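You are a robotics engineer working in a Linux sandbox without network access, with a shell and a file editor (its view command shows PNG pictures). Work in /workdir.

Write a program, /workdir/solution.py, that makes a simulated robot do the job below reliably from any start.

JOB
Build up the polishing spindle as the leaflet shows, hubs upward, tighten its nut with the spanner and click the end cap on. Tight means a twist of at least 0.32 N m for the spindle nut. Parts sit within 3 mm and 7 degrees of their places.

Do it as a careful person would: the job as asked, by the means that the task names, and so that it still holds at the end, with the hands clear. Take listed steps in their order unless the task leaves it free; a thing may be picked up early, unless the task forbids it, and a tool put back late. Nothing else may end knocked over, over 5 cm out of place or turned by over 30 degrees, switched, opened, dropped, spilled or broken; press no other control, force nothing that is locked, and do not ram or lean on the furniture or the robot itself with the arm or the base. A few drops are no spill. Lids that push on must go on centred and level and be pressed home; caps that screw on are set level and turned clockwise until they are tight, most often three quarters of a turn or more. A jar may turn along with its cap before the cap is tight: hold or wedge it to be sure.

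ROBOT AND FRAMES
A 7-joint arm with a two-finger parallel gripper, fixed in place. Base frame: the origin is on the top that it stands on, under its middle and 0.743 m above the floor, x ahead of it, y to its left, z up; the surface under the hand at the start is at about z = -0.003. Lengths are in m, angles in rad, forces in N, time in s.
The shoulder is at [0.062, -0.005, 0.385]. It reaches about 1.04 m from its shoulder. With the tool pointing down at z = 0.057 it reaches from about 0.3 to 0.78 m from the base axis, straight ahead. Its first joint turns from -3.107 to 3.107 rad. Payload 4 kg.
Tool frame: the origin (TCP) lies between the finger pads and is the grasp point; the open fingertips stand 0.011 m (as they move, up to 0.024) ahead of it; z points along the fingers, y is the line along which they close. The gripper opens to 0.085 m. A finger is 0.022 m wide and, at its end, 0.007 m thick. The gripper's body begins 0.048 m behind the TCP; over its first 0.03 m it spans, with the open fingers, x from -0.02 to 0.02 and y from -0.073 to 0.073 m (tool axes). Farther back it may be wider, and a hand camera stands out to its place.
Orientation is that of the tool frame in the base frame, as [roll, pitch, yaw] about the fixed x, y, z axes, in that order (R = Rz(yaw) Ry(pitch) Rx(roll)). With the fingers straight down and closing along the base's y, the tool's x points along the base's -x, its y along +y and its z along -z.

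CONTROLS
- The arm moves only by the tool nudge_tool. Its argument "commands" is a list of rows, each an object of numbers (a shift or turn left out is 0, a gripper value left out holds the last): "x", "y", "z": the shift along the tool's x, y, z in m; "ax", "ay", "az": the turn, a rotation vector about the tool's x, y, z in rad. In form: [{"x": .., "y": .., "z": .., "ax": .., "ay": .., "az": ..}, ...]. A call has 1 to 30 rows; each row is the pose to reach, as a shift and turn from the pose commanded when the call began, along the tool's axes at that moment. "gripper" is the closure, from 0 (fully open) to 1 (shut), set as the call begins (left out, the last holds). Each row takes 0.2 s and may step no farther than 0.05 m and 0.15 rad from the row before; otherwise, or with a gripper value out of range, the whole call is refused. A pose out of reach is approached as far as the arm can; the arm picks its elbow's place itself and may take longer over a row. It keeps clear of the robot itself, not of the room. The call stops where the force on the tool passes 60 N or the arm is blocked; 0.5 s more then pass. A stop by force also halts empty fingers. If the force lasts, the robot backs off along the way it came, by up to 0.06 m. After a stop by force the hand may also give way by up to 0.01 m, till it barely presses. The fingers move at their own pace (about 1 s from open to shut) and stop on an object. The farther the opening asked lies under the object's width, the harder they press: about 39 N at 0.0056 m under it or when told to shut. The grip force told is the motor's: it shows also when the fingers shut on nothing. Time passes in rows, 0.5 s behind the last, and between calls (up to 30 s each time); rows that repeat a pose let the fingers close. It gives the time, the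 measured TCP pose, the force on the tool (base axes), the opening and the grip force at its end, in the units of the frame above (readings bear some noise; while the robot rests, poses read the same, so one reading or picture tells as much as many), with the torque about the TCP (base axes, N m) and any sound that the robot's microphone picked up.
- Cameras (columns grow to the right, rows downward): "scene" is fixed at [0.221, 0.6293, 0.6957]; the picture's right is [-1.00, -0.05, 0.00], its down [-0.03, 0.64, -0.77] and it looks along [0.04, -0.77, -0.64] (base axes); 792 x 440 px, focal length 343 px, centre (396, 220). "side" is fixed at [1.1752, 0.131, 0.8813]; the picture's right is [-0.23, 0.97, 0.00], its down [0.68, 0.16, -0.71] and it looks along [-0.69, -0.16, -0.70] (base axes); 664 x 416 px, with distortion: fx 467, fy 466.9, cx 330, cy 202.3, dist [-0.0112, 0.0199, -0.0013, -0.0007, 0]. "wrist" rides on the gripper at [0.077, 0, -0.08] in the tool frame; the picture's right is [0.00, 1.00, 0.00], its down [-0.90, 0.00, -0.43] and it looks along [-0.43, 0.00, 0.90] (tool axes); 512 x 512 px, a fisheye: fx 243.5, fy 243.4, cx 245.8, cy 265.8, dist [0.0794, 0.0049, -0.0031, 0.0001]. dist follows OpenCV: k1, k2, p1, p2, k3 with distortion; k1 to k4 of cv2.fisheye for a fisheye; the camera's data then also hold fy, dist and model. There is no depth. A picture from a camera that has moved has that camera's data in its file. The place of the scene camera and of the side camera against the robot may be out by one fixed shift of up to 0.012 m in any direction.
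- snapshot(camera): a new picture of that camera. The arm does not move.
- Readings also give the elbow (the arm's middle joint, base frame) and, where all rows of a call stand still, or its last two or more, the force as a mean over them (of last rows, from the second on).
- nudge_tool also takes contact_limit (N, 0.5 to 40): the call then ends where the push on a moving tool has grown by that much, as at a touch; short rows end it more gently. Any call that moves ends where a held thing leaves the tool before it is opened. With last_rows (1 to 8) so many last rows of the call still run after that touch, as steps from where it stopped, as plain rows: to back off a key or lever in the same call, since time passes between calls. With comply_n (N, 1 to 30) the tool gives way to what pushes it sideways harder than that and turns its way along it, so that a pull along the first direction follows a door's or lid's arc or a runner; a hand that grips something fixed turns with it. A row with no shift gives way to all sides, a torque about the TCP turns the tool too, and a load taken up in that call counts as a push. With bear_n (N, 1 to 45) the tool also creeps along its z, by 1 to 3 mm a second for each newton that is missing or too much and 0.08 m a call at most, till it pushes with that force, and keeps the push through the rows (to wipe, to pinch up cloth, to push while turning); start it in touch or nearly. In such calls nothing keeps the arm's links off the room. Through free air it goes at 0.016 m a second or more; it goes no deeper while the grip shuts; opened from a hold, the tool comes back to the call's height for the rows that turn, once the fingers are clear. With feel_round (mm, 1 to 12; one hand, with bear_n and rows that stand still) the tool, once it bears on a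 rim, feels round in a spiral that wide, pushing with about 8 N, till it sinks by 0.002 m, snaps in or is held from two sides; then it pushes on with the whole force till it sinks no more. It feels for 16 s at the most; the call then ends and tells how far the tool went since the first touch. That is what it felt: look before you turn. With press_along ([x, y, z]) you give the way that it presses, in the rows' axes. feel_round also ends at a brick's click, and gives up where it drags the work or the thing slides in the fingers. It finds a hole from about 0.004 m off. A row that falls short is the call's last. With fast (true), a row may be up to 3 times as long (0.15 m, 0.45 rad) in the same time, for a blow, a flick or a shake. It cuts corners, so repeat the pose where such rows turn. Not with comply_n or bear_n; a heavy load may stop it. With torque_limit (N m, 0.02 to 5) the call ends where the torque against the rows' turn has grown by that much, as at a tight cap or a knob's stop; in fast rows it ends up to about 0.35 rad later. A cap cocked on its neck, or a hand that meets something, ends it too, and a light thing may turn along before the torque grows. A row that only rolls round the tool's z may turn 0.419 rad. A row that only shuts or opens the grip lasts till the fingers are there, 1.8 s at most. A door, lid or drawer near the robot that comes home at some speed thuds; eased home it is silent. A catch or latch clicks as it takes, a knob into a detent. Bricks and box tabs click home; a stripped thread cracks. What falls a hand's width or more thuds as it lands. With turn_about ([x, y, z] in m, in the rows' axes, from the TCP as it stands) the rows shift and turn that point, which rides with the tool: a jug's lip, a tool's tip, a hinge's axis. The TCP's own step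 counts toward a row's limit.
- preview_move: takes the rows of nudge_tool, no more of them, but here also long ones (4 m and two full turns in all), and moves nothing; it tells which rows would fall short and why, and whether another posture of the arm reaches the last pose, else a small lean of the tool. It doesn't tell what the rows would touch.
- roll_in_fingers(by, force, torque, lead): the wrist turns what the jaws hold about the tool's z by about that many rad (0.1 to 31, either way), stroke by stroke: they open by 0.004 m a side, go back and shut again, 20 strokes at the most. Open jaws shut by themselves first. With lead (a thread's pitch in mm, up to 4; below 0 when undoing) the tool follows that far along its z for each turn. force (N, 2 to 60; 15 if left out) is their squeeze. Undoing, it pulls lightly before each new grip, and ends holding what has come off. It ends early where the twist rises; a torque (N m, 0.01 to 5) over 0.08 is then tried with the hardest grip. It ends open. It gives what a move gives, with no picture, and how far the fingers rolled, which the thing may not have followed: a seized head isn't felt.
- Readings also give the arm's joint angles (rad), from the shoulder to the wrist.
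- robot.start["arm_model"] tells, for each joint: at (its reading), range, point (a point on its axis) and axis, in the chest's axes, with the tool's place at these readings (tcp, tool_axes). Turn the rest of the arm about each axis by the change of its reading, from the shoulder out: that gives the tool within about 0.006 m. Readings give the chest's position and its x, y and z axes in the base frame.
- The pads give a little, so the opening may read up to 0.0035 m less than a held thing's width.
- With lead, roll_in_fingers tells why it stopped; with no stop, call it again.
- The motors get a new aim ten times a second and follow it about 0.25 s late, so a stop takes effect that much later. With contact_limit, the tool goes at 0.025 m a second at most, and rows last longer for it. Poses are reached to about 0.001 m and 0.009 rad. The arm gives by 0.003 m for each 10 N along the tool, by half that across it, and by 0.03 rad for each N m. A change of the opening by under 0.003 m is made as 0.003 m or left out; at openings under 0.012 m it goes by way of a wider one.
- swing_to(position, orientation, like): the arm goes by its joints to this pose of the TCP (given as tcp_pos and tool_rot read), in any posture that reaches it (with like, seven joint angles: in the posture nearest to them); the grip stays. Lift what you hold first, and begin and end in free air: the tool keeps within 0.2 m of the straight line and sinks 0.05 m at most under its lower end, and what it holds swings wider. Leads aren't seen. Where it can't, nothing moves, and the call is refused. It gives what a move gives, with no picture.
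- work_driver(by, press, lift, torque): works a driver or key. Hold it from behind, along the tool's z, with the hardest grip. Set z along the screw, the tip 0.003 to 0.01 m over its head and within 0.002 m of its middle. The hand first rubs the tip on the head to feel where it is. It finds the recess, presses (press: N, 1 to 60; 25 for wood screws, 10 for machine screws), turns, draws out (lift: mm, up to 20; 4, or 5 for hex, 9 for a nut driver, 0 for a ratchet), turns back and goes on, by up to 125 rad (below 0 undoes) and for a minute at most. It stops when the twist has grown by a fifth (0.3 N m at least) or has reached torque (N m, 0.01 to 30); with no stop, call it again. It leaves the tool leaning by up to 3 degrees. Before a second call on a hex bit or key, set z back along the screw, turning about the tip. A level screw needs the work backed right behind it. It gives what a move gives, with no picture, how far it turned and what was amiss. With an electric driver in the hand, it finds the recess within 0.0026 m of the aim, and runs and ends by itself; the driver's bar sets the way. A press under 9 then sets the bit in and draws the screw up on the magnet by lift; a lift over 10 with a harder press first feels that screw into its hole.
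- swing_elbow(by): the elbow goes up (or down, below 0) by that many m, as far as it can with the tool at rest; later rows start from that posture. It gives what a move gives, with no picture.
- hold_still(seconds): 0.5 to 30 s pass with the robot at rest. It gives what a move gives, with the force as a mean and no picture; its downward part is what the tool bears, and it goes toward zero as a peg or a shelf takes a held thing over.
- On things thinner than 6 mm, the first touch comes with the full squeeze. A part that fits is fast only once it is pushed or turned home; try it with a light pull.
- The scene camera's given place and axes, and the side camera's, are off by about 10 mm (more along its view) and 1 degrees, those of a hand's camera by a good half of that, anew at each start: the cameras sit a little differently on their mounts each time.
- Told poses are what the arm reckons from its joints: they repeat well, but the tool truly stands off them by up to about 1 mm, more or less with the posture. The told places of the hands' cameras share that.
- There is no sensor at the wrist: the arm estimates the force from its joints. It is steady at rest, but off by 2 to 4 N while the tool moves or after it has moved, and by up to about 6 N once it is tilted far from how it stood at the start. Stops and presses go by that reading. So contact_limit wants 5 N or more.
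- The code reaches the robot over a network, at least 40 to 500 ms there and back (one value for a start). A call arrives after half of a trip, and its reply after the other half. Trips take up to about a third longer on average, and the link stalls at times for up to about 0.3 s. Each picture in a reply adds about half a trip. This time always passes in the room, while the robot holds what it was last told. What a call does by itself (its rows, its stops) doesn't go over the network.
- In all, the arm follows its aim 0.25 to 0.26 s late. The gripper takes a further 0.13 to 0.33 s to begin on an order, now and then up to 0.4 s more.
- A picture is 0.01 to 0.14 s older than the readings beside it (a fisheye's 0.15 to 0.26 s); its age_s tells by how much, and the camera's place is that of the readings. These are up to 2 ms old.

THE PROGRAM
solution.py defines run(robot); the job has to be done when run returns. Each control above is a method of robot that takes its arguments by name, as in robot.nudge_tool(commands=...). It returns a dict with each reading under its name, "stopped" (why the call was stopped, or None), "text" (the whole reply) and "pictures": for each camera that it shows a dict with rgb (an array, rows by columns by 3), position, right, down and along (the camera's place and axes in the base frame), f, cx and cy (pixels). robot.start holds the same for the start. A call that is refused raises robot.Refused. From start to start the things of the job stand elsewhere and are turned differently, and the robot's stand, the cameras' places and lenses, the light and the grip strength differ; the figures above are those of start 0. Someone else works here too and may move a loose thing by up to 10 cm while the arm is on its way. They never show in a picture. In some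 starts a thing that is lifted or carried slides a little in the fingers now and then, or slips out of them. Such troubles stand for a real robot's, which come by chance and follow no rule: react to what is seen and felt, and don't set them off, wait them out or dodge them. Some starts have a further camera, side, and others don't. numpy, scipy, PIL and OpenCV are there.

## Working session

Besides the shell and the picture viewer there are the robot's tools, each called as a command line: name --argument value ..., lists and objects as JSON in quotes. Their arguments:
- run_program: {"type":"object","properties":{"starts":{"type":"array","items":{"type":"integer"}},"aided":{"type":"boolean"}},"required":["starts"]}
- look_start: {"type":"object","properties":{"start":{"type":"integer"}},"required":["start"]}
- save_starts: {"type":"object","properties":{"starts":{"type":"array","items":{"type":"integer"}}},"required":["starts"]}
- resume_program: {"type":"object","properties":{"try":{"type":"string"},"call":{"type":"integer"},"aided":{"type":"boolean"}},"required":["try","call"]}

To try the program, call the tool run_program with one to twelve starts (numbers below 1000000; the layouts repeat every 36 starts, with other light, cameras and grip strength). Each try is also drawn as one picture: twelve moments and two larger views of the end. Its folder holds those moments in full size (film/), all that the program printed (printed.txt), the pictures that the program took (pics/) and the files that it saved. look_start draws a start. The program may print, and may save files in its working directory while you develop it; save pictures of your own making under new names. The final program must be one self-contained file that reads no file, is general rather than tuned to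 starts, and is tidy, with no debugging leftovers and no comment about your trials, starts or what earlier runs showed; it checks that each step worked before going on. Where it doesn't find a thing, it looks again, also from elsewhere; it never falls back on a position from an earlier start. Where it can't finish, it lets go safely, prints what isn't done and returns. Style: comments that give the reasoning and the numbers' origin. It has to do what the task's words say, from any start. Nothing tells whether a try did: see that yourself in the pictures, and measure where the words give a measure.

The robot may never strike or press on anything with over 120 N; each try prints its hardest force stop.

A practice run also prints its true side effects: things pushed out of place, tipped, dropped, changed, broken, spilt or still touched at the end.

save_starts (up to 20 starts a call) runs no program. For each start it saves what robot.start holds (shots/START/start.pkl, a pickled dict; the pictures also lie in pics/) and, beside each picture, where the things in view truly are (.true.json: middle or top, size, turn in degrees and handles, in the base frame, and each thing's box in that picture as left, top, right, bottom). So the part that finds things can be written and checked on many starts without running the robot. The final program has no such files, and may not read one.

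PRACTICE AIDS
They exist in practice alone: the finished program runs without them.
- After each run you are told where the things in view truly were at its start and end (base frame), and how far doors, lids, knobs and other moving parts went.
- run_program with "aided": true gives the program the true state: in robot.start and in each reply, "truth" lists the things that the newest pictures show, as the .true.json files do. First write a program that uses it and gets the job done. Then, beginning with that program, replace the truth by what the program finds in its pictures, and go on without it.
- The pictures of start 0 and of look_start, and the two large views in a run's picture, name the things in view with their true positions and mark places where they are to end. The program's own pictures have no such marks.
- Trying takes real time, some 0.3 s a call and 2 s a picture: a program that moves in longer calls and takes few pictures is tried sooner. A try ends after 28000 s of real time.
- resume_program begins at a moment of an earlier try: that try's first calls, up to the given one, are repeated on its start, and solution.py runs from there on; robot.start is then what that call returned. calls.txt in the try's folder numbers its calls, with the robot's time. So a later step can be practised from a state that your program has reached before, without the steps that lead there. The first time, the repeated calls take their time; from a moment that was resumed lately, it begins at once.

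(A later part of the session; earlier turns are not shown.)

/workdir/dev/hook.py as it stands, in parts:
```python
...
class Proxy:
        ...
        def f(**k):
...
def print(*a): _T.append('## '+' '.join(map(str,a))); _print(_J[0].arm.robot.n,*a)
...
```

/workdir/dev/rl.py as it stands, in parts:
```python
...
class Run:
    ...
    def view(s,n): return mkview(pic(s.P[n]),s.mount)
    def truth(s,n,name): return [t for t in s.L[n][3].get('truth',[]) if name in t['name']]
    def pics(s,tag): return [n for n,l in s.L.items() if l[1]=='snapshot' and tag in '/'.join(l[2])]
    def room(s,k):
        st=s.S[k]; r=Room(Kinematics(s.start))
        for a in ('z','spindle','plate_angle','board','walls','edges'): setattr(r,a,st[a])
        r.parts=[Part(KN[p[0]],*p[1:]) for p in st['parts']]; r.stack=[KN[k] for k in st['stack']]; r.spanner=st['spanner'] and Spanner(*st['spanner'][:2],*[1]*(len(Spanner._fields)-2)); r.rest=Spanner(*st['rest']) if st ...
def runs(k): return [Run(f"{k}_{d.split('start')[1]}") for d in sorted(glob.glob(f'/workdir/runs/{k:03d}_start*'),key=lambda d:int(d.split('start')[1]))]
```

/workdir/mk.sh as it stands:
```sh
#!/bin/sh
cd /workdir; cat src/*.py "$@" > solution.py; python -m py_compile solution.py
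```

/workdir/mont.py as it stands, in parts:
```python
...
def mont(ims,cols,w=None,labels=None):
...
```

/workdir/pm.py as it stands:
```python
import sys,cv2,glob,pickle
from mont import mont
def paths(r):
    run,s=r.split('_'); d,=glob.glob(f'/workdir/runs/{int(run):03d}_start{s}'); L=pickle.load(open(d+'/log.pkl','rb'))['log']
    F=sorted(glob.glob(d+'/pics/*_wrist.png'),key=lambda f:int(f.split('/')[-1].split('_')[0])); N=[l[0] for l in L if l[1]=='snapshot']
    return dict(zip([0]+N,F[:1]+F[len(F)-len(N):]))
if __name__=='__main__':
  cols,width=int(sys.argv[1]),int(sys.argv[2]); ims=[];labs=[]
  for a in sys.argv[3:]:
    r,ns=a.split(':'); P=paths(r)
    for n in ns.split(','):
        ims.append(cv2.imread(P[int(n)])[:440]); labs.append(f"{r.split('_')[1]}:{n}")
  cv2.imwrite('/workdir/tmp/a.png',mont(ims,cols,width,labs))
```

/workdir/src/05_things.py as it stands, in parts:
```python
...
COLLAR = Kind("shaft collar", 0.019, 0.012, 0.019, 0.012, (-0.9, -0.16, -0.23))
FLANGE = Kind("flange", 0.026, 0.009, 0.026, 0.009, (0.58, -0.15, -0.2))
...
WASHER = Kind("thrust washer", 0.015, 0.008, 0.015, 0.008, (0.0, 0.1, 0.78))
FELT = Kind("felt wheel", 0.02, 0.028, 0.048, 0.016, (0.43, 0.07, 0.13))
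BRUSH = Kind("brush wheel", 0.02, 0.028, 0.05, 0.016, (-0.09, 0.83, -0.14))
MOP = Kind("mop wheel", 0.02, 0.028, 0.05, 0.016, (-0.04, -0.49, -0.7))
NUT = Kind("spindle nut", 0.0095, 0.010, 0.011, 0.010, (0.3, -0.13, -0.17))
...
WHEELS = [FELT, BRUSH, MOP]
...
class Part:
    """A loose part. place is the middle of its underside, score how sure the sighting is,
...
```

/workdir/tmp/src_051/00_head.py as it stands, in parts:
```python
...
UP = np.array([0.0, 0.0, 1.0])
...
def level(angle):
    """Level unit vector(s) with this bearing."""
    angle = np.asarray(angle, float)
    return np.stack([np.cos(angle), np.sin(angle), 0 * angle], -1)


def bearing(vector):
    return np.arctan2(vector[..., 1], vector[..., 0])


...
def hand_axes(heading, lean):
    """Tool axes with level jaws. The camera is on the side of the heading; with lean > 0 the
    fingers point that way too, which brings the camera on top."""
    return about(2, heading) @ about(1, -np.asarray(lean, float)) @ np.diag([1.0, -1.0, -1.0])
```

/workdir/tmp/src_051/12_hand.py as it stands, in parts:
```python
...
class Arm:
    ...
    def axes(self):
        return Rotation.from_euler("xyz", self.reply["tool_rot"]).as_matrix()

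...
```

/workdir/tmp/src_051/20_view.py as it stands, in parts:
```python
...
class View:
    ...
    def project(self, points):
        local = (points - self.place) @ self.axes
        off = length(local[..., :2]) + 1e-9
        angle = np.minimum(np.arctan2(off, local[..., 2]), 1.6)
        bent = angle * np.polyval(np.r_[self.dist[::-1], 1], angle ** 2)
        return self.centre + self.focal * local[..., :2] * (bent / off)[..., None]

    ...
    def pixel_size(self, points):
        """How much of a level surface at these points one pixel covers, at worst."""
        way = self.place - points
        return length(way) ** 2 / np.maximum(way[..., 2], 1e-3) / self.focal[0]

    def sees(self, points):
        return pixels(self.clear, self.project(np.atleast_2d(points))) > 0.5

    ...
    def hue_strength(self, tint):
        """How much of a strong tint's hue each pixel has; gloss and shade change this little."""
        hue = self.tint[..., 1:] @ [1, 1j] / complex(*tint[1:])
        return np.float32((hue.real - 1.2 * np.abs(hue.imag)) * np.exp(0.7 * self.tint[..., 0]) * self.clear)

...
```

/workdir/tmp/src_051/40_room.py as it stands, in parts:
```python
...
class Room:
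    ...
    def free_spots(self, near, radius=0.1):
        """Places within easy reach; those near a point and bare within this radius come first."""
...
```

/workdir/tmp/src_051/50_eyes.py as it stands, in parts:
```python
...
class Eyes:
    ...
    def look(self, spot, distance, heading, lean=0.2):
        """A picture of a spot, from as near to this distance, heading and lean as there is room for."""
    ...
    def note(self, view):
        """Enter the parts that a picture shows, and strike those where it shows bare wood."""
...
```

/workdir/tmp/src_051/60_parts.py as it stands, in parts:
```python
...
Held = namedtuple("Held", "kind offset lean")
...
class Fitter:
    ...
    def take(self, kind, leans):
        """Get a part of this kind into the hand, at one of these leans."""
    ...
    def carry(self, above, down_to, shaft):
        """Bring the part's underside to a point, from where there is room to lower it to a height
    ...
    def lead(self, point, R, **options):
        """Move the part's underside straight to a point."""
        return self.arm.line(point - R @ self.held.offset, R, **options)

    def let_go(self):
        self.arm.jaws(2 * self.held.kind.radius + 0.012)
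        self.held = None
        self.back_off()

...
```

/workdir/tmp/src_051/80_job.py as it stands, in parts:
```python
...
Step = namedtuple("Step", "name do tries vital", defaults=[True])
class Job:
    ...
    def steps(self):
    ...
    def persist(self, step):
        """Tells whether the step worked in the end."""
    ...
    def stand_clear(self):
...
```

```bash
cd /workdir && cat src/40_room.py; cat dev/rl.py dev/ed.py; ls dev | tr '\n' ' '
```

```text
# ---------------------------------------------------------------- room to move

def solid(centre, half, top, angle=0.0, rounding=0.0, bottom=-1.0):
    """An upright box, or with half = (0, 0) and a rounding, a cylinder."""
    return (centre[0], centre[1], half[0], half[1], angle, rounding, bottom, top)


# The robot's own stand: plate, pedestal, pole with its head, and the column up to the shoulder.
STAND = [solid((0.02, 0.039), (0.105, 0.176), 0.113, bottom=0.07),
         solid((0.04, 0), (0, 0), 0.08, rounding=0.088),
         solid((-0.05, 0.17), (0, 0), 2.0, rounding=0.04),
         solid((-0.05, 0.17), (0.05, 0.063), 2.0, bottom=0.8)]
COLUMN = solid((0.06, 0), (0, 0), 0.44, rounding=0.06)


def gaps(balls, solids):
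    """Least distance between each set of balls (sets, balls, 4) and the solids."""
    least = np.full(len(balls), 1.0)
    x, y, z, radius = np.float32(balls).transpose(2, 0, 1)
    for cx, cy, half_x, half_y, angle, rounding, bottom, top in np.float32(solids):
        c, s = np.cos(angle), np.sin(angle)
        u = np.abs((x - cx) * c + (y - cy) * s) - half_x
        v = np.abs((y - cy) * c - (x - cx) * s) - half_y
        beside = np.hypot(np.maximum(u, 0), np.maximum(v, 0)) - rounding
        over = np.maximum(z - top, bottom - z)
        least = np.minimum(least, (np.hypot(np.maximum(beside, 0), np.maximum(over, 0)) - radius).min(1))
    return least


def placed(balls, p, R):
    """Balls given in tool axes, at each of the tool's poses."""
    centres = p[:, None] + balls[:, :3] @ R.transpose(0, 2, 1)
    return np.dstack([centres, np.broadcast_to(balls[:, 3], centres.shape[:2])])


def in_sight(spot, cameras, solids, margin=0.0):
    """From which of these places a spot is seen, with a margin (rad) round the line of sight."""
    points = np.linspace(spot, cameras, 60, axis=1)
    return gaps(np.dstack([points, margin * length(points - spot)]), solids) > 0


def cheapest_chain(costs, usable):
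    """The cheapest way from node 0 to node 1. Legs are dear to test, so only those of such ways are."""
    tested = set()
    while True:
        onward = dijkstra(costs, indices=1, return_predecessors=True)[1]
        if onward[0] < 0:
            return None
        chain = [0]
        while chain[-1] != 1:
            chain.append(onward[chain[-1]])
        for a, b in sorted(set(zip(chain, chain[1:])) - tested, key=min):
            if not usable(a, b):
                costs[a, b] = costs[b, a] = np.inf
                break
            tested.add((a, b))
        else:
            return chain


class Room:
    """What stands where, and ways for the arm between these things."""

    def __init__(self, kin):
        self.kin = kin
        self.z = -0.005            # the bench lies within a centimetre under the base's origin
        self.parts = []
        self.fallen = set()        # kinds of which one has slipped out of the fingers
        self.spindle = None        # foot of its axis
        self.plate_angle = 0.0
        self.stack = []            # kinds that are on it
        self.spanner = None        # as it lies now
        self.rest = None           # as it would lie on its rest
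        self.board = None          # middle of the leaflet's lower edge and bearing of its back
        self.walls = []            # (outward normal, offset), the one behind the bench first
        self.edges = []            # the same for the bench's four sides
        self.random = np.random.default_rng(0)
        self.setbacks = 0          # in the present step; the more there are, the more the plans vary

    @property
    def stack_top(self):
        return self.spindle[2] + SEAT + sum(kind.height for kind in self.stack)

    def on_rest(self, lying):
        return self.rest is None or (apart(lying.middle, self.rest.middle) < 0.035 and abs(wrap(lying.way - self.rest.way)) < 0.3)

    def solids(self, but=None, shaft=True, parts=True):
        def disc(place, radius, top):
            return solid(place, (0, 0), top, rounding=radius)

        found = list(STAND)
        if self.spindle is None or self.board is None:       # the tall things may be anywhere
            found.append(solid((0, 0), (2, 2), self.z + BOARD_TOP))
        for part in self.parts:
            if parts and part is not but:
                found.append(disc(part.place, part.kind.rim, part.place[2] + part.kind.rim_height))
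                if part.kind in WHEELS:
                    found.append(disc(part.place, part.kind.radius, part.place[2] + part.kind.height))
        if self.spindle is not None:
            found.append(solid(self.spindle, (PLATE_HALF - 0.008,) * 2, self.z + BOLT_TOP, self.plate_angle, 0.008))
            if shaft:
                found.append(disc(self.spindle, 0.03, self.z + SEAT))
                found.append(disc(self.spindle, 0.006, self.z + TIP))
                tops = self.z + SEAT + np.cumsum([kind.height for kind in self.stack])
                found += [disc(self.spindle, rim, top) for rim, top in
                          {kind.rim: top for kind, top in zip(self.stack, tops)}.items()]
        if self.spanner is not None and self.spanner is not but:
            found.append(solid(self.spanner.middle, (0.11, 0.005), self.z + 0.02, self.spanner.way, 0.016))
        if self.rest is not None and not (isinstance(but, Spanner) and apart(but.middle, self.rest.middle) < 0.06):
            found.append(solid(self.rest.middle, (BAR + BAR_WIDTH / 2, BAR_END), self.z + 0.012, self.rest.way))
        for normal, offset in self.walls[:1]:
            found.append(solid(normal * offset, (WALL - UPSTAND, 2), self.z + UPSTAND_TOP, bearing(normal)))
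        if self.board is not None:
            edge, back = self.board
            for top in np.linspace(0.045, BOARD_TOP, 6):     # steps that cover the slope
                front = (top - 0.045) * BOARD_LEAN - 0.01
                found.append(solid(edge + level(back) * (front + 0.2) / 2,
                                   ((0.2 - front) / 2, BOARD_HALF + 0.01), self.z + top + 0.005, back))
        return found

    def clearance(self, balls, solids, floor=True):
        """Least distance of each set of balls from the solids, the walls and, if asked, the bench."""
        planes = self.walls + [(-UP, -self.z)] * floor
        return np.min([gaps(balls, solids + [COLUMN])]
                      + [(offset - balls[..., :3] @ normal - balls[..., 3]).min(1) for normal, offset in planes], 0)

    def hand_gap(self, p, R, balls, solids):
        return self.clearance(placed(balls, p, R), solids, floor=False)

    def arm_gap(self, q, solids):
        """Room round the arm's links. The joints are the forearm's thick places; the upper arm
        can only meet the stand's pole, whose solid is as wide as its foot."""
        points = self.kin.forward(q)[2]
        centres = np.hstack([np.linspace(points[:, 1], points[:, 3], 15, axis=1)[:, 5:11],
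                             np.linspace(points[:, 3], points[:, 5], 9, axis=1)])
        radii = np.array([0.02] * 6 + [0.072, 0.068, 0.065, 0.056, 0.048, 0.046, 0.047, 0.053, 0.058])
        return self.clearance(np.dstack([centres, np.broadcast_to(radii, centres.shape[:2])]), solids)

    def gap(self, q, balls, solids):
        """Room round the whole arm, with balls for the hand and what it holds."""
        p, R, _, _ = self.kin.forward(q)
        return np.minimum(self.arm_gap(q, solids), self.clearance(placed(balls, p, R), solids))

    def inside_bench(self, points):
        """How far points lie inside the bench's outline."""
        return np.min([offset - points @ normal for normal, offset in self.edges] or
                      [np.ones(points.shape[:-1])], 0)

    def bench_cells(self, step):
        """A grid over the bench."""
        corners = np.array([normal * offset + self.edges[n - 1][0] * self.edges[n - 1][1]
                            for n, (normal, offset) in enumerate(self.edges)])
        x, y = np.meshgrid(*(np.arange(low, high, step) for low, high in zip(corners.min(0)[:2], corners.max(0))))
        return np.dstack([x, y, np.full_like(x, self.z)])

    @property
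    def bench_middle(self):
        return at_height(sum(normal * offset for normal, offset in self.edges) / 2, self.z)

    @property
    def sides(self):
        """The bench's edges, the two long ones first."""
        return sorted(self.edges, key=lambda edge: edge[1] - edge[0] @ self.bench_middle)

    def fall_risk(self, places):
        """How bad it is if a thing falls from these places: worse from higher up, and worst where
        it may bounce off the bench."""
        height = places[..., 2] - self.z
        return height + np.clip((0.06 + 0.4 * height - self.inside_bench(places)) / 0.1, 0, 3)

    def leg_costs(self, postures, loaded):
        """What it costs to swing straight from each of the postures to each other one."""
        a, b = np.triu_indices(len(postures), 1)
        q = np.linspace(postures[a], postures[b], 7, axis=1)
        places = self.kin.forward(q.reshape(-1, 7))[0].reshape(-1, 7, 3)
        cost = np.abs(q[:, 0] - q[:, -1]).max(1) + 3 * length(np.diff(places, axis=1)).sum(1) + 0.5
        if loaded:
            cost *= 1 + 4 * self.fall_risk(places).mean(1)
        costs = np.full((len(postures),) * 2, np.inf)
        costs[a, b] = costs[b, a] = cost
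        return costs

    def stops(self, start, goal):
        """Postures at several heights over the way between two: the joints' own way, and the beeline."""
        kin = self.kin
        ways = [(0, 0), (0.3, 0), (0.7, 0), (1, 0), (0.25, 1), (0.5, 1), (0.75, 1)]
        shares, straight, heights = np.array([(*way, z) for way in ways for z in (0.1, 0.18, 0.31, 0.38, 0.48)]).T
        seeds = start + np.outer(shares, goal - start)
        p, R, _, _ = kin.forward(seeds)
        first, last = kin.forward(np.array([start, goal]))[0]
        p += straight[:, None] * (first + np.outer(shares, last - first) - p)
        p[:, 2] = heights
        wrist = p - kin.hand * R[:, :, 2] - kin.shoulder
        spare = np.sqrt(np.maximum((0.98 * (kin.upper + kin.fore)) ** 2 - wrist[:, 2] ** 2, 0.01))
        p -= level(bearing(wrist)) * np.maximum(length(wrist[:, :2]) - spare, 0)[:, None]
        return kin.follow(seeds, p, R)[0]

    def route(self, start, goal, balls, loaded=False):
        """Postures that lead from start to goal with room to spare."""
        kin, solids = self.kin, self.solids()
        ends = np.array([start, goal])
        end_places, end_gaps = kin.forward(ends)[0], self.gap(ends, balls, solids)

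        def free(a, b):
            rough = kin.forward(np.linspace(a, b, 8))[0]
            count = int(max(length(np.diff(rough, axis=0)).sum() / 0.015, np.abs(a - b).max() / 0.1)) + 3
            q = np.linspace(a, b, count)
            # 25 mm all round, except near an end that has less itself.
            wanted = np.minimum(0.025, (end_gaps - 0.004 - 0.15 * np.abs(end_gaps)
                                        + 0.08 * length(kin.forward(q)[0][:, None] - end_places)).min(1))
            return all((self.gap(q[part], balls, solids) > wanted[part]).all()
                       for part in (slice(2, None, 4), slice(None)))

        usual = self.stops(start, goal)
        for scatter in (0, 0.2, 0.4, 0.6):
            stops = np.clip(usual + self.random.normal(0, scatter, usual.shape),
                            kin.range[:, 0] + 0.1, kin.range[:, 1] - 0.1)
            postures = np.vstack([ends, stops[self.gap(stops, balls, solids) > 0.025]])
            chain = cheapest_chain(self.leg_costs(postures, loaded), lambda a, b: free(postures[a], postures[b]))
            if chain:
                return list(postures[chain[1:]])
        return None

    def plans(self, joints, poses, balls, solids, cost=0.0, haste=0.3):
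        """Ways to go straight through a series of poses, the best first.

        poses is a list of (places, axes), each a stack with one entry for every choice; cost is
        each choice's own, and haste what it costs to turn a joint by a radian to get there."""
        index = np.tile(np.arange(len(poses[0][0])), 6)
        q, good = map(np.concatenate, zip(*(self.kin.postures(*poses[0], wrist, swivel)
                                            for wrist in (1, -1) for swivel in (0, 0.6, -0.6))))
        index, chain = index[good], q[good][:, None]
        for p, R in poses[1:]:
            if len(index):
                q, good = self.kin.follow(chain[:, -1], p[index], R[index])
                good &= np.abs(q - chain[:, -1]).max(1) < 1.0
                index, chain = index[good], np.concatenate([chain, q[:, None]], 1)[good]
        if not len(index):
            return []
        hand = np.min([self.hand_gap(p, R, balls, solids) for p, R in poses], 0)[index]
        arm = np.min([self.arm_gap(q, solids) for q in chain.transpose(1, 0, 2)], 0)
        margin = np.minimum(chain - self.kin.range[:, 0], self.kin.range[:, 1] - chain)
        # Room counts most, then joints away from their ends and from a stretched arm or wrist.
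        total = (300 * np.maximum(0.012 - hand, 0) + 100 * np.maximum(0.03 - arm, 0)
                 + 4 * np.maximum(0.4 - margin, 0).sum(2).max(1)
                 + 3 * np.maximum(0.4 - np.abs(chain[..., [3, 5]]), 0).sum(2).max(1)
                 + 2 * np.abs(chain[:, 0, 2]) + haste * np.abs(chain[:, 0] - joints).max(1)
                 + (cost + np.zeros(len(poses[0][0])))[index])
        gap = np.minimum(hand, arm - 0.008)
        order = np.argsort(total + 0.6 * self.setbacks * self.random.random(len(total)))
        return [Plan(index[n], chain[n, 0], gap[n], total[n]) for n in order if gap[n] > 0.001]

    def in_the_open(self, view, part):
        """Whether a part can lie at this place and be seen there, with nothing tall before it."""
        top = part.place + part.kind.height * UP
        return self.inside_bench(top) > -0.02 and in_sight(top, view.place[None], self.solids(parts=False))[0]

    def free_spots(self, near, radius=0.1):
        """Places within easy reach; those near a point and bare within this radius come first."""
        cells = self.bench_cells(0.025).reshape(-1, 3)
        handy = (np.abs(apart(cells, self.kin.shoulder) - 0.48) < 0.17) & (cells[:, 0] > self.kin.shoulder[0])
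        cells = cells[handy & (self.inside_bench(cells) > 0.08)]
        room = gaps(np.column_stack([cells, np.zeros(len(cells))])[:, None], self.solids())
        return cells[np.argsort(apart(cells, near) - 8 * np.minimum(room, radius))]


# index tells which of the choices it is, posture is where it begins, gap the least room on it.
Plan = namedtuple("Plan", "index posture gap cost")


def travel(arm, room, plans, load=None):
    """Go to the beginning of the first plan that can be got to; load is what the hand holds."""
    balls = hand_balls(arm.opening) if load is None else np.vstack([hand_balls(arm.opening), load])
    for plan in plans[:5]:
        way = room.route(arm.joints, plan.posture, balls, load is not None)
        if way:
            for q in way:
                arm.swing(q)
            return plan
    raise Trouble("there is no clear way for the arm")


from t15 import *
from pm import paths
class Run:
    def __init__(s,r):
        run,n=r.split('_'); s.dir=f'/workdir/runs/{int(run):03d}_start{n}'; s.P=paths(r); D=pickle.load(open(s.dir+'/log.pkl','rb')); s.L={l[0]:l for l in D['log']}; s.S=D['states'] or pickle.load(open(f'/workdir/runs/042_start{n}/log.pkl','rb'))['states'][:2]; s.start=D['start']; s.mount=s.S[-1]['mount']; s.z=s.S[-1]['z']; s.name=r
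    def view(s,n): return mkview(pic(s.P[n]),s.mount)
    def truth(s,n,name): return [t for t in s.L[n][3].get('truth',[]) if name in t['name']]
    def pics(s,tag): return [n for n,l in s.L.items() if l[1]=='snapshot' and tag in '/'.join(l[2])]
    def room(s,k):
        st=s.S[k]; r=Room(Kinematics(s.start))
        for a in ('z','spindle','plate_angle','board','walls','edges'): setattr(r,a,st[a])
        r.parts=[Part(KN[p[0]],*p[1:]) for p in st['parts']]; r.stack=[KN[k] for k in st['stack']]; r.spanner=st['spanner'] and Spanner(*st['spanner'][:2],*[1]*(len(Spanner._fields)-2)); r.rest=Spanner(*st['rest']) if st.get('rest') else r.spanner; return r
def runs(k): return [Run(f"{k}_{d.split('start')[1]}") for d in sorted(glob.glob(f'/workdir/runs/{k:03d}_start*'),key=lambda d:int(d.split('start')[1]))]
def sub(f,a,b):
    import glob
    f,=glob.glob('/workdir/src/%s*'%f); s=open(f).read(); assert s.count(a)==1,(f,a,s.count(a)); open(f,'w').write(s.replace(a,b))
_res.py base0.py cam.py e1.py e10_open.py e11.py e12.py e2.py e3.py e4.py e41.py e42.py e43.py e44.py e4b.py e5.py e6.py e7.py e8.py e9.py ed.py hook.py lib.py m1.py m2.py model0.py replay.py res.py rl.py room.pkl stats.py t1.py t10.py t11.py t12.py t13.py t14.py t15.py t16.py t17.py t18.py t19.py t2.py t3.py t4.py t40.py t41.py t42.py t43.py t44.py t45.py t46.py t47.py t48.py t49.py t5.py t50.py t51.py t52.py t53.py t54.py t55.py t56.py t57.py t6.py t60.py t61.py t62.py t63.py t64.py t65.py t7.py t70.py t71.py t72.py t73.py t74.py t75.py t76.py t77.py t78.py t79.py t8.py t80.py t81.py t82.py t83.py t84.py t85.py t86.py t87.py t88.py t89.py t9.py t90.py x1.py x2.py x3.py x4.py 
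```

```bash
cd /workdir && cat dev/res.py; echo ----; cat dev/t15.py | head -20; cat tr.py; echo; grep -l "Not done" runs/0[345]*/printed.txt | while read f; do echo "$f: $(grep -v 'Not done' $f | tail -1 | cut -c1-140)"; done; cat runs/0[345]*/printed.txt | grep -c slipped; ls -d runs/0[345]* | wc -l;  cat runs/0[345]*/printed.txt | grep slipped | sed -E 's/^[0-9]* ?Trying to //; s/ \(step.*//; s/:.*//' | sort | uniq -c
```

```text
# usage: res.py run_start stepname  -> writes dev/_res.py, prints call number
import sys,pickle,glob,base64
run,s=sys.argv[1].split('_'); d=f'/workdir/runs/{int(run):03d}_start{s}'; D=pickle.load(open(d+'/log.pkl','rb')); k=int(sys.argv[2]); st=D['states'][k]
print(d,'call',st['n'],st['stack'][-1:])
blob=base64.b64encode(pickle.dumps((st,D['start']))).decode()
open('/workdir/dev/_res.py','w').write(f'''
import base64
_st,_start=pickle.loads(base64.b64decode("{blob}"))
def _job(robot):
    s=dict(_start); s.update({{k:v for k,v in robot.hold_still(seconds=.5).items() if 'chest' not in k}}); s['pictures']=robot.snapshot(camera='wrist')['pictures']; robot.start=s
    job=Job(robot); r=job.room; KN={{k.name:k for k in KINDS}}; job.eyes.mount[:]=_st['mount']
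    for k in ('z','spindle','plate_angle','board','walls','edges'): setattr(r,k,_st[k])
    r.parts=[Part(KN[p[0]],*p[1:]) for p in _st['parts']]; r.stack=[KN[k] for k in _st['stack']]; r.spanner=_st['spanner'] and Spanner(*_st['spanner'][:2],.5)
    r.rest=Spanner(*_st['rest']) if _st.get('rest') else r.spanner; job.eyes.widen_bench=lambda v:0
    return job
def _run(robot):
    job=_job(robot); steps=job.steps()[{k+1}:{sys.argv[3] if len(sys.argv)>3 else ''}]
    while steps and job.persist(steps[0]): steps.pop(0)
    job.stand_clear(); print('left',len(steps))
''')
----
from t14 import *
def strip(v,c,ang,half=(.135,.05),step=.0005):
    x,y=np.meshgrid(np.arange(-half[0],half[0],step),np.arange(half[1],-half[1],-step)); P=c+np.dstack([x,y,0*x])@about(2,ang).T
    return cv2.remap(v.bgr,v.project(P).astype(np.float32),None,cv2.INTER_CUBIC)
if __name__=='__main__':
  ims=[];labs=[]
  for s in SS:
    L,a,room,e=world(s); T=[t for t in truth(s) if t['name'] in KN]; room.z=np.mean([t['foot_top_z'][0] for t in T]); e.calibrate(.0001)
    sp=[t for r,_ in L for t in r['truth'] if t['name']=='spanner'][0]; c=at_height(sp['centre'],room.z+SPANNER_HEIGHT); an=np.radians(sp['yaw'])+np.pi
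    pickle.dump((e.mount,room),open(f'../tmp/room{s}.pkl','wb'))
    for c,an in [(c,an)]+([room.spanner] if apart(c,room.spanner[0])>.03 else []):
        v=min((v for v in e.views if v.sees(c)[0]),key=lambda v:v.pixel_size(c)); ims.append(strip(v,c,an)); labs.append(f'{s} {v.pixel_size(c)*1e3:.1f}')
  cv2.imwrite('../tmp/a.png',mont(ims,3,1600,labs))
# tr.py run_start from to [name]
import sys,pickle,re
run,s=sys.argv[1].split('_'); d=f'/workdir/runs/{int(run):03d}_start{s}'; a,b=int(sys.argv[2]),int(sys.argv[3]); name=sys.argv[4] if len(sys.argv)>4 else None
L={l[0]:l for l in pickle.load(open(d+'/log.pkl','rb'))['log']}; n=0; tw=[]
for line in open(d+'/trace.txt'):
    if line[0].isdigit(): n=int(line.split()[0])
    if a<=n<=b:
        line=line.rstrip().replace('np.float64','').replace('stopped in row','stop').replace(': the force on the tool chan','')
        if line.startswith('# twist'): tw.append(re.findall(r'-?[\d.]+',line)[0]); continue
        if 'stroke [' in line and tw: continue
        if tw: print('twists',*tw); tw=[]
        if 'PIC' in line and name: line+=' '+str([[t[k] for k in('centre','foot_top_z','tilt','yaw')] for t in L[n][3].get('truth',[]) if name in t['name']])
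        print(re.sub(r'(\w+/)+(\w+/\w+)',r'\2',line)[:230])

runs/030_start11/printed.txt: 536 Trying to tighten the nut and put the spanner back: there is no clear way for the arm.
runs/030_start5/printed.txt: 468 Trying to tighten the nut and put the spanner back: the spanner is not where it was seen.
runs/030_start8/printed.txt: 553 Trying to tighten the nut and put the spanner back: the spanner has shifted in the fingers.
runs/030_start9/printed.txt: 295 Trying to put on the brush wheel (step 8): the fingers did not get hold of the brush wheel.
runs/035_start19/printed.txt: 421 Trying to tighten the nut and put the spanner back: there is no clear way for the arm.
runs/035_start22/printed.txt: 376 Trying to put on the flange (step 11): the arm did not get there (None).
runs/037_start19/printed.txt: 981 Trying to tighten the nut and put the spanner back: there is no clear way for the arm.
runs/037_start26/printed.txt: 477 The hand stays where it is: it slipped out of the fingers.
runs/037_start32/printed.txt: 1305 Trying to tighten the nut and put the spanner back: the spanner is not to be seen.
runs/037_start34/printed.txt: 687 Trying to measure the bench: the spanner is not to be seen.
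runs/040_start8/printed.txt: 1830 The hand stays where it is: the arm did not get there.
runs/042_start114/printed.txt: 1171 The hand stays where it is: the arm keeps meeting things that were not seen.
runs/042_start125/printed.txt: 352 Trying to run the nut down: there is no clear way for the arm.
runs/050_start232/printed.txt: 73 Trying to measure the bench: the fingers did not meet the bench where it was seen.
runs/052_start245/printed.txt: Trying to put on the felt wheel (step 4): the fingers did not get hold of the felt wheel.
runs/052_start246/printed.txt: Trying to put on the shaft collar (step 2): no shaft collar is seen standing on the bench.
77
122
      1 477 The hand stays where it is
      6 put on the brush wheel
     11 put on the felt wheel
     26 put on the flange
      5 put on the mop wheel
      5 put on the shaft collar
      3 put on the spacer
      2 put on the thrust washer
      3 run the nut down
      1 set the cap on the tip
      4 tighten the nut
     10 tighten the nut and put the spanner back
```

```bash
cd /workdir && cat dev/e43.py | head -50; echo ...; cat dev/e44.py | head -40; grep -n "def mkview" -A8 dev/*.py | grep -v _res | head -14; ls runs | grep -E "^04[3-9]" | tr '\n' ' '
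```

```text
from ed import sub
import glob
sub('05','''SURE = 0.45 ''','''# Rings (radius, height over the middle) that span the parts which are tall enough to topple.
PROFILES = {SPACER: [(0.012, -0.009), (0.012, 0.009)],
            CAP: [(0.011, -0.0095), (0.011, 0.002), (0.0098, 0.0065), (0.007, 0.0095)]}
SURE = 0.45 ''')
sub('05','''    and grain the size of a pixel in it."""

    def __init__(self, kind, place, angle=0.0, score=1.0, grain=0.0):
        self.kind, self.place, self.angle = kind, np.array(place, float), angle
        self.score, self.grain = score, grain
''','''    and grain the size of a pixel in it. toppled counts the quarter turns by which it has fallen
    over; angle is then the bearing of its top, and for a nut that of a flat."""

    def __init__(self, kind, place, angle, score, grain, toppled=0):
        self.kind, self.place, self.angle = kind, np.array(place, float), angle
        self.score, self.grain, self.toppled = score, grain, toppled
''')
sub('20','''    def edge(self, uv, normal):''','''    def hue_likeness(self, tint):
        """The same for a surface that may be lit in any way."""
        return self.likeness(tint, np.r_[0.8, 0.1 + 0.3 * np.abs(tint[1:])])

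    def edge(self, uv, normal):''')
sub('50','''        # Light differs with the height, so only the hue is held to closely.
        like = view.likeness(kind.tint, np.r_[0.8, 0.1 + 0.3 * np.abs(kind.tint[1:])])
''','''        like = view.hue_likeness(kind.tint)
''')
sub('25','''def best_of_each_place(parts):''','''def find_toppled(view, z, kind):
    """Parts of this kind that have fallen over: patches of its colour, whose reach in each
    direction is compared with that of the part as it stands and as it may lie."""
    ways, directions = np.radians(np.arange(0, 360, 3)), circle(1, 36)[0][:, :2]
    poses = np.concatenate([about(2, ways) @ about(1, np.pi / 2), [np.eye(3)]])
    shapes = np.vstack([circle(radius, 24, up)[0] for radius, up in PROFILES[kind]]) @ poses.transpose(0, 2, 1)
    like = cv2.resize(view.hue_likeness(kind.tint) * view.clear, None, fx=3, fy=3, interpolation=cv2.INTER_CUBIC)
    found = []
    for contour in cv2.findContours(np.uint8(like > 0.3), cv2.RETR_EXTERNAL, cv2.CHAIN_APPROX_NONE)[0]:
        uv = (contour[:, 0] - 1) / 3
        middle = view.on_level(uv.mean(0), z + kind.radius)
        grain = view.pixel_size(middle)
        if grain > 0.002 or len(uv) < 80:
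            continue
        # What is left over after a shift and an even swell, which blur brings.
        excess = (uv @ directions.T).max(0) - (view.project(middle + shapes) @ directions.T).max(1)
        fits, misfits = np.linalg.lstsq(np.column_stack([directions, np.ones(36)]), excess.T, rcond=None)[:2]
        best = misfits.argmin()
        if misfits[best] > 36 * 0.5 ** 2 or abs(fits[2, best]) > 1.5:
            continue
        place = at_height(view.on_level(uv.mean(0) + fits[:2, best], middle[2]), z)
        if misfits[best] < 0.4 * misfits[-1]:
            found.append(Part(kind, place, ways[best], 1.0, grain, toppled=1))
...
from ed import sub
sub('20','''    def hue_likeness(self, tint):
        """The same for a surface that may be lit in any way."""
        return self.likeness(tint, np.r_[0.8, 0.1 + 0.3 * np.abs(tint[1:])])
''','''    def hue_strength(self, tint):
        """How much of a strong tint's hue each pixel has; gloss and shade change this little."""
        hue = self.tint[..., 1:] @ [1, 1j] / complex(*tint[1:])
        return np.float32((hue.real - 1.2 * np.abs(hue.imag)) * np.exp(0.7 * self.tint[..., 0]) * self.clear)
''')
sub('50','''        like = view.hue_likeness(kind.tint)
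''','''        # Light differs with the height, so only the hue is held to closely.
        like = view.likeness(kind.tint, np.r_[0.8, 0.1 + 0.3 * np.abs(kind.tint[1:])])
''')
sub('25','view.hue_likeness(kind.tint) * view.clear','view.hue_strength(kind.tint)')
dev/lib.py:8:def mkview(p,mount):
dev/lib.py-9-    v=View(p,mount); v.bgr=np.ascontiguousarray(p['rgb'][...,::-1]); return v
dev/lib.py-10-def ortho(v,c,half,step,z=None):
dev/lib.py-11-    uv=v.project(grid(c,half,step,c[2] if z is None else z)).astype(np.float32)
dev/lib.py-12-    return cv2.remap(v.bgr,uv,None,cv2.INTER_CUBIC)
043_start110 044_start110 045_start110 046_start115 047_start114 047_start125 047_start147 047_start157 047_start159 047_start160 047_start162 047_start165 047_start168 047_start169 047_start171 047_start172 048_start160 049_start160 
```

```bash
cd /workdir && cat > dev/x5.py <<'E'

def _run(robot):
    job=Job(robot); f,room,arm,eyes=job.fitter,job.room,job.arm,job.eyes
    for st in job.steps()[:2]: job.persist(st)
    spots=[]
    for kind in (FELT,BRUSH,MOP,COLLAR,FLANGE,WASHER,NUT):
        def upset():
            f.take(kind,[-0.6])
            up=arm.axes.T@UP; lean=1.25 if kind in WHEELS else np.pi/2-0.6
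            low=f.held.offset+up*kind.rim_height/2-(kind.radius if kind is NUT else kind.rim)*(hand_axes(0.,lean).T@UP)
            f.held=Held(kind,low,lean)
            spot=room.free_spots(arm.place)[0]
            f.carry(spot+0.04*UP,room.z+.008,True); f.held=Held(kind,low,lean)
            f.lead(spot-0.005*UP,arm.aim_axes,step=0.003,contact_limit=7)
            room.parts.append(Part(kind,spot-(kind in WHEELS)*.05*level(bearing(arm.axes[:,2])),0,.5,.003)); spots.append(room.parts[-1].place); f.let_go()
            eyes.note(eyes.look(spots[-1],.25,bearing(arm.axes[:,0])))
        job.persist(Step('upset '+kind.name,upset,3))
    def shots():
        for s in spots:
            for d,dh,lean in ((.3,-1,.2),(.17,0,.45),(.17,1.3,.45)):
                try: eyes.look(s,d,bearing(s)+dh,lean)
                except Trouble: pass
    job.persist(Step('shots',shots,1))
    job.stand_clear()
E
./mk.sh dev/hook.py dev/x5.py
```

```text
(no output)
```

run_program --starts '[243,249,240]' --aided true

```text
start 243: the program ran to its end; ended at 668 s after 359 calls; force stops 0; side effects: none; picture: runs/053_start243/film.png
truly, at the start (base frame, m): shaft collar middle [0.857, -0.327, 0.0], turned 126.0 degrees; flange middle [0.748, -0.163, -0.002], turned 0.0 degrees; felt wheel middle [0.719, -0.495, 0.008], turned -46.0 degrees; flange middle [0.357, 0.013, -0.002], turned 91.0 degrees; spacer middle [0.495, -0.285, 0.003], turned 121.0 degrees; flange middle [0.817, -0.244, -0.002], turned 167.0 degrees; brush wheel middle [0.609, -0.339, 0.008], turned 105.0 degrees; flange middle [0.443, -0.025, -0.002], turned 111.0 degrees; spacer middle [0.584, -0.097, 0.003], turned -117.0 degrees; flange middle [0.706, -0.27, -0.002], turned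 36.0 degrees; mop wheel middle [0.354, -0.214, 0.008], turned 175.0 degrees; flange middle [0.544, -0.001, -0.002], turned -104.0 degrees; thrust washer middle [0.39, 0.084, -0.002], turned 25.0 degrees; spindle nut middle [0.662, -0.098, -0.001], turned 0.0 degrees; end cap middle [0.371, 0.231, 0.003], turned 56.0 degrees
truly, at the end (base frame, m): shaft collar middle [0.585, -0.363, 0.012], turned 170.0 degrees; flange middle [0.748, -0.163, -0.002], turned 0.0 degrees; felt wheel middle [0.487, -0.215, 0.023], turned -100.0 degrees; flange middle [0.357, 0.013, -0.002], turned 91.0 degrees; spacer middle [0.451, -0.278, 0.003], turned 104.0 degrees; flange middle [0.626, -0.323, -0.002], turned 101.0 degrees; brush wheel middle [0.663, -0.844, -0.005], turned 161.0 degrees; flange middle [0.443, -0.025, -0.002], turned 111.0 degrees; spacer middle [0.584, -0.097, 0.003], turned -117.0 degrees; flange middle [0.706, -0.27, -0.002], turned 36.0 degrees; mop wheel middle [0.319, -0.208, 0.008], turned -161.0 degrees; flange middle [0.544, -0.001, -0.002], turned -104.0 degrees; thrust washer middle [0.437, 0.109, 0.008], turned 50.0 degrees; spindle nut middle [0.67, -0.114, 0.003], turned -7.0 degrees; end cap middle [0.371, 0.231, 0.003], turned 56.0 degrees; leaflet middle [0.353, -0.551, 0.126], turned 138.0 degrees

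start 249: the program ran to its end; ended at 729 s after 361 calls; force stops 0; side effects: none; picture: runs/053_start249/film.png
truly, at the start (base frame, m): shaft collar middle [0.456, 0.432, -0.003], turned 73.0 degrees; flange middle [0.355, 0.391, -0.004], turned -143.0 degrees; felt wheel middle [0.771, 0.356, 0.005], turned -60.0 degrees; flange middle [0.236, 0.266, -0.004], turned -61.0 degrees; spacer middle [0.58, 0.345, 0.0], turned -26.0 degrees; flange middle [0.904, 0.447, -0.004], turned -72.0 degrees; brush wheel middle [0.646, 0.214, 0.005], turned -88.0 degrees; flange middle [0.231, 0.491, -0.004], turned -27.0 degrees; spacer middle [0.393, 0.26, 0.0], turned -179.0 degrees; flange middle [0.579, 0.463, -0.004], turned -106.0 degrees; mop wheel middle [0.384, 0.133, 0.005], turned 108.0 degrees; flange middle [0.496, 0.505, -0.004], turned 159.0 degrees; thrust washer middle [0.375, 0.527, -0.005], turned -69.0 degrees; spindle nut middle [0.265, 0.113, -0.004], turned -65.0 degrees; end cap middle [0.483, 0.205, 0.001], turned -161.0 degrees
truly, at the end (base frame, m):

start 240: the program ran to its end; ended at 828 s after 392 calls; force stops 0; side effects: none; picture: runs/053_start240/film.png
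truly, at the start (base frame, m): shaft collar middle [0.733, -0.37, 0.005], turned -151.0 degrees; flange middle [0.846, -0.187, 0.004], turned 26.0 degrees; felt wheel middle [0.725, -0.241, 0.013], turned 138.0 degrees; flange middle [0.441, 0.197, 0.004], turned 177.0 degrees; spacer middle [0.363, -0.087, 0.008], turned 173.0 degrees; flange middle [0.598, -0.124, 0.004], turned -86.0 degrees; brush wheel middle [0.572, -0.282, 0.013], turned -164.0 degrees; flange middle [0.673, 0.02, 0.004], turned 173.0 degrees; spacer middle [0.338, -0.015, 0.008], turned 155.0 degrees; flange middle [0.596, 0.076, 0.004], turned -65.0 degrees; mop wheel middle [0.44, -0.151, 0.013], turned 123.0 degrees; flange middle [0.266, 0.173, 0.004], turned -52.0 degrees; thrust washer middle [0.483, 0.107, 0.003], turned 169.0 degrees; spindle nut middle [0.551, 0.027, 0.004], turned 66.0 degrees; end cap middle [0.257, 0.067, 0.009], turned -12.0 degrees
truly, at the end (base frame, m): shaft collar middle [0.618, -0.318, 0.017], turned 10.0 degrees; flange middle [0.636, -0.246, 0.024], turned 20.0 degrees; felt wheel middle [0.656, -0.147, 0.013], turned 69.0 degrees; flange middle [0.441, 0.197, 0.004], turned 177.0 degrees; spacer middle [0.363, -0.087, 0.008], turned 173.0 degrees; flange middle [0.598, -0.124, 0.004], turned -86.0 degrees; brush wheel middle [0.533, -0.254, 0.013], turned 13.0 degrees; flange middle [0.673, 0.02, 0.004], turned 173.0 degrees; spacer middle [0.338, -0.015, 0.008], turned 155.0 degrees; flange middle [0.596, 0.076, 0.004], turned -65.0 degrees; mop wheel middle [0.416, -0.125, 0.013], turned -119.0 degrees; flange middle [0.266, 0.173, 0.004], turned -52.0 degrees; thrust washer middle [0.373, 0.11, 0.014], turned -140.0 degrees; spindle nut middle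 [0.341, 0.279, 0.009], turned 37.0 degrees; end cap middle [0.257, 0.067, 0.009], turned -12.0 degrees; leaflet middle [0.407, -0.433, 0.132], turned 143.0 degrees
112 Trying to upset brush wheel: it slipped out of the fingers.
```

```bash
cd /workdir/dev && cat > t91.py <<'E'
from rl import *
ims=[];labs=[]
for r in runs(53):
    N=r.pics('shots'); last=r.pics('')[-1]
    print(r.name,[s['n'] for s in r.S],N[:1],last)
    T={}
    for n in N:
        for t in r.L[n][3].get('truth',[]):
            if t['name'] in KN and t['tilt']>8: T[t['name']]=(t['centre'],t['tilt'])
    print(T)
    for n in (N[1],N[4],N[7]):
        ims.append(r.view(n).bgr[:400]); labs.append(f'{r.name}:{n}')
cv2.imwrite('../tmp/a.png',mont(ims,3,1536,labs))
E
python t91.py
```

```text
53_240 [48, 65, 98, 152, 180, 211, 241, 266, 296, 386] [299] 391
{'shaft collar': ([0.618, -0.318, 0.017], 90), 'flange': ([0.636, -0.246, 0.024], 90), 'felt wheel': ([0.656, -0.147, 0.013], 180), 'brush wheel': ([0.533, -0.254, 0.013], 180), 'mop wheel': ([0.416, -0.125, 0.013], 180), 'thrust washer': ([0.373, 0.11, 0.014], 90), 'spindle nut': ([0.341, 0.279, 0.009], 90)}
53_243 [48, 63, 90, 116, 145, 176, 201, 228, 257, 356] [261] 359
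{'shaft collar': ([0.585, -0.363, 0.012], 90), 'felt wheel': ([0.487, -0.215, 0.023], 20), 'flange': ([0.626, -0.323, -0.002], 180), 'brush wheel': ([0.671, -0.838, -0.005], 81), 'mop wheel': ([0.319, -0.208, 0.008], 180), 'thrust washer': ([0.437, 0.109, 0.008], 90), 'spindle nut': ([0.67, -0.114, 0.003], 90)}
53_249 [46, 56, 88, 118, 145, 173, 198, 227, 252, 354] [255] 361
{}
```

View /workdir/tmp/a.png

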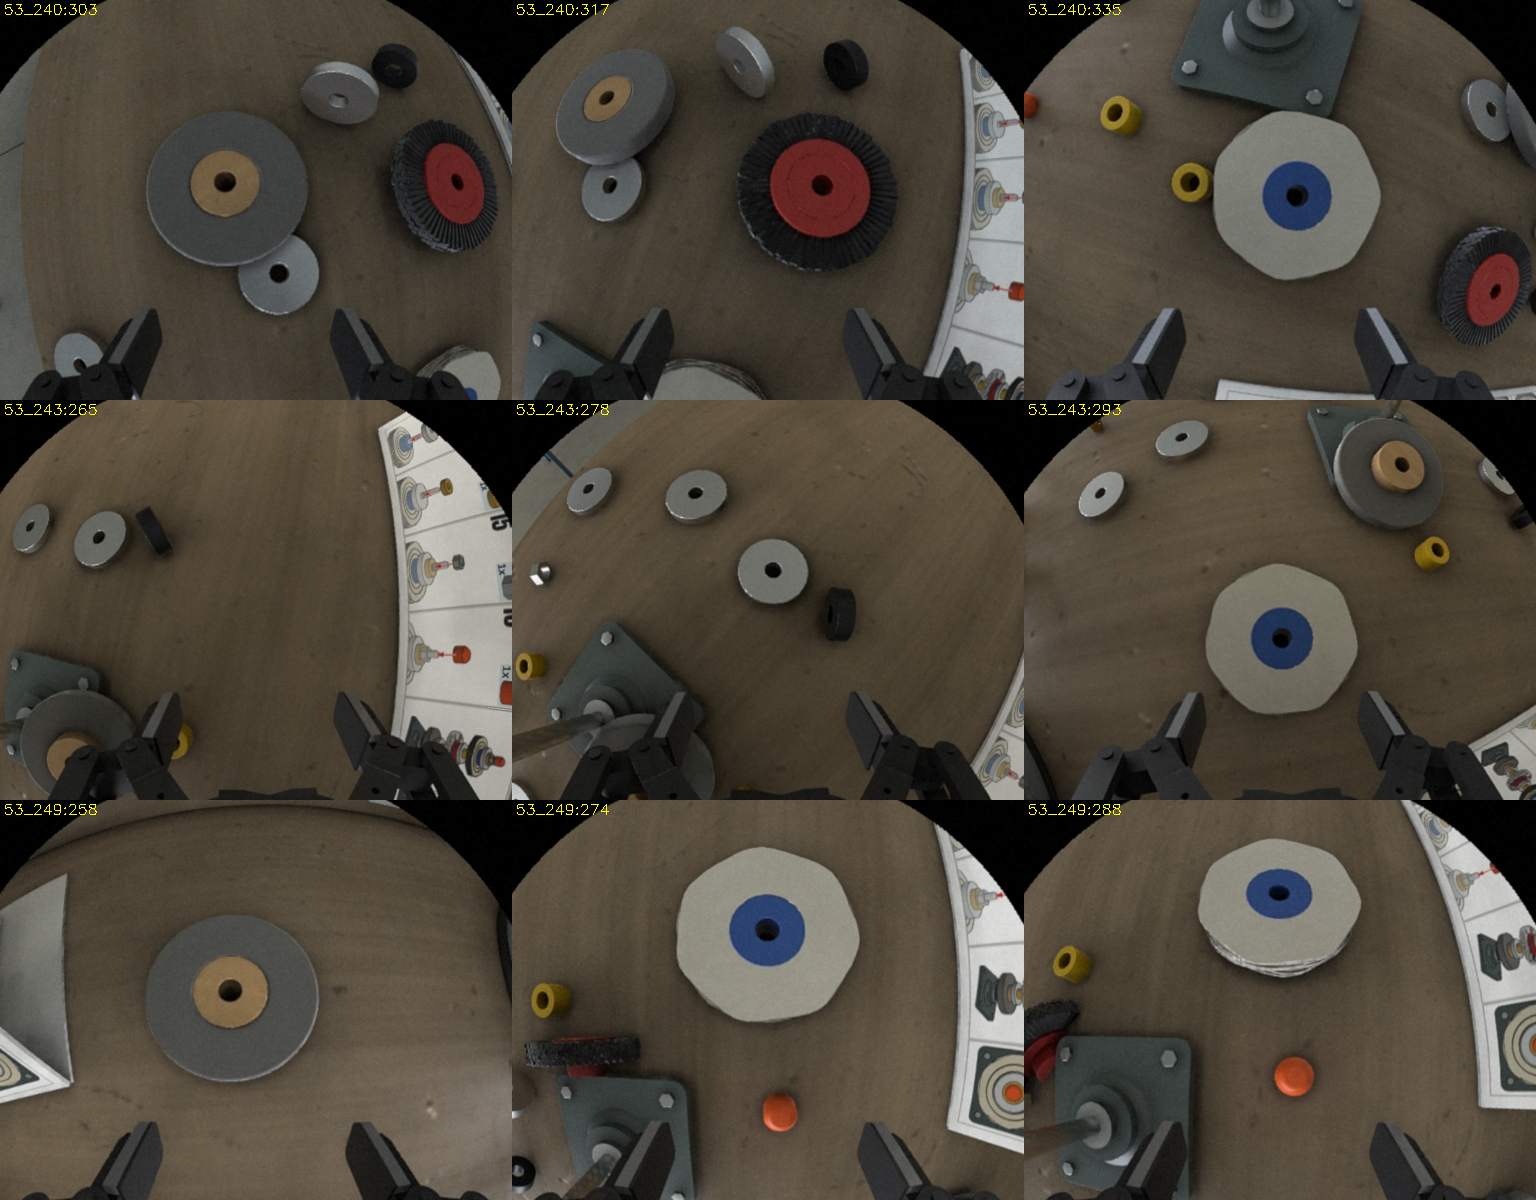

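```bash
cd /workdir/dev && cat > t92.py <<'E'
from rl import *
rows=[]
for name in ('spindle nut','thrust washer','flange','shaft collar'):
  ims=[];ms=[]
  for r in runs(53)[:2]:
    k=0
    for n in r.pics('shots'):
        for t in r.truth(n,name):
            if abs(t['tilt']-90)<5:
                v=r.view(n); c=np.array(t['centre'])
                if v.sees(c)[0] and v.pixel_size(c)<.0014 and k<(12 if name=='flange' else 6):
                    k+=1; uv=tuple(map(float,v.project(c))); s=int(4*KN[name].rim/v.pixel_size(c))
                    ims.append(cv2.resize(cv2.getRectSubPix(v.bgr,(s,s),uv),(120,120),interpolation=cv2.INTER_CUBIC))
                    m=cv2.resize(cv2.getRectSubPix(v.hue_strength(KN[name].tint),(s,s),uv),(120,120),interpolation=cv2.INTER_CUBIC)
                    ms.append(np.dstack([np.uint8(m>.3)*255]*3))
  for x in (ims,ms): rows.append(np.hstack(x+[np.zeros((120,120,3),np.uint8)]*(12-len(x))))
cv2.imwrite('../tmp/a.png',np.vstack(rows))
E
python t92.py
```

```text
(no output)
```

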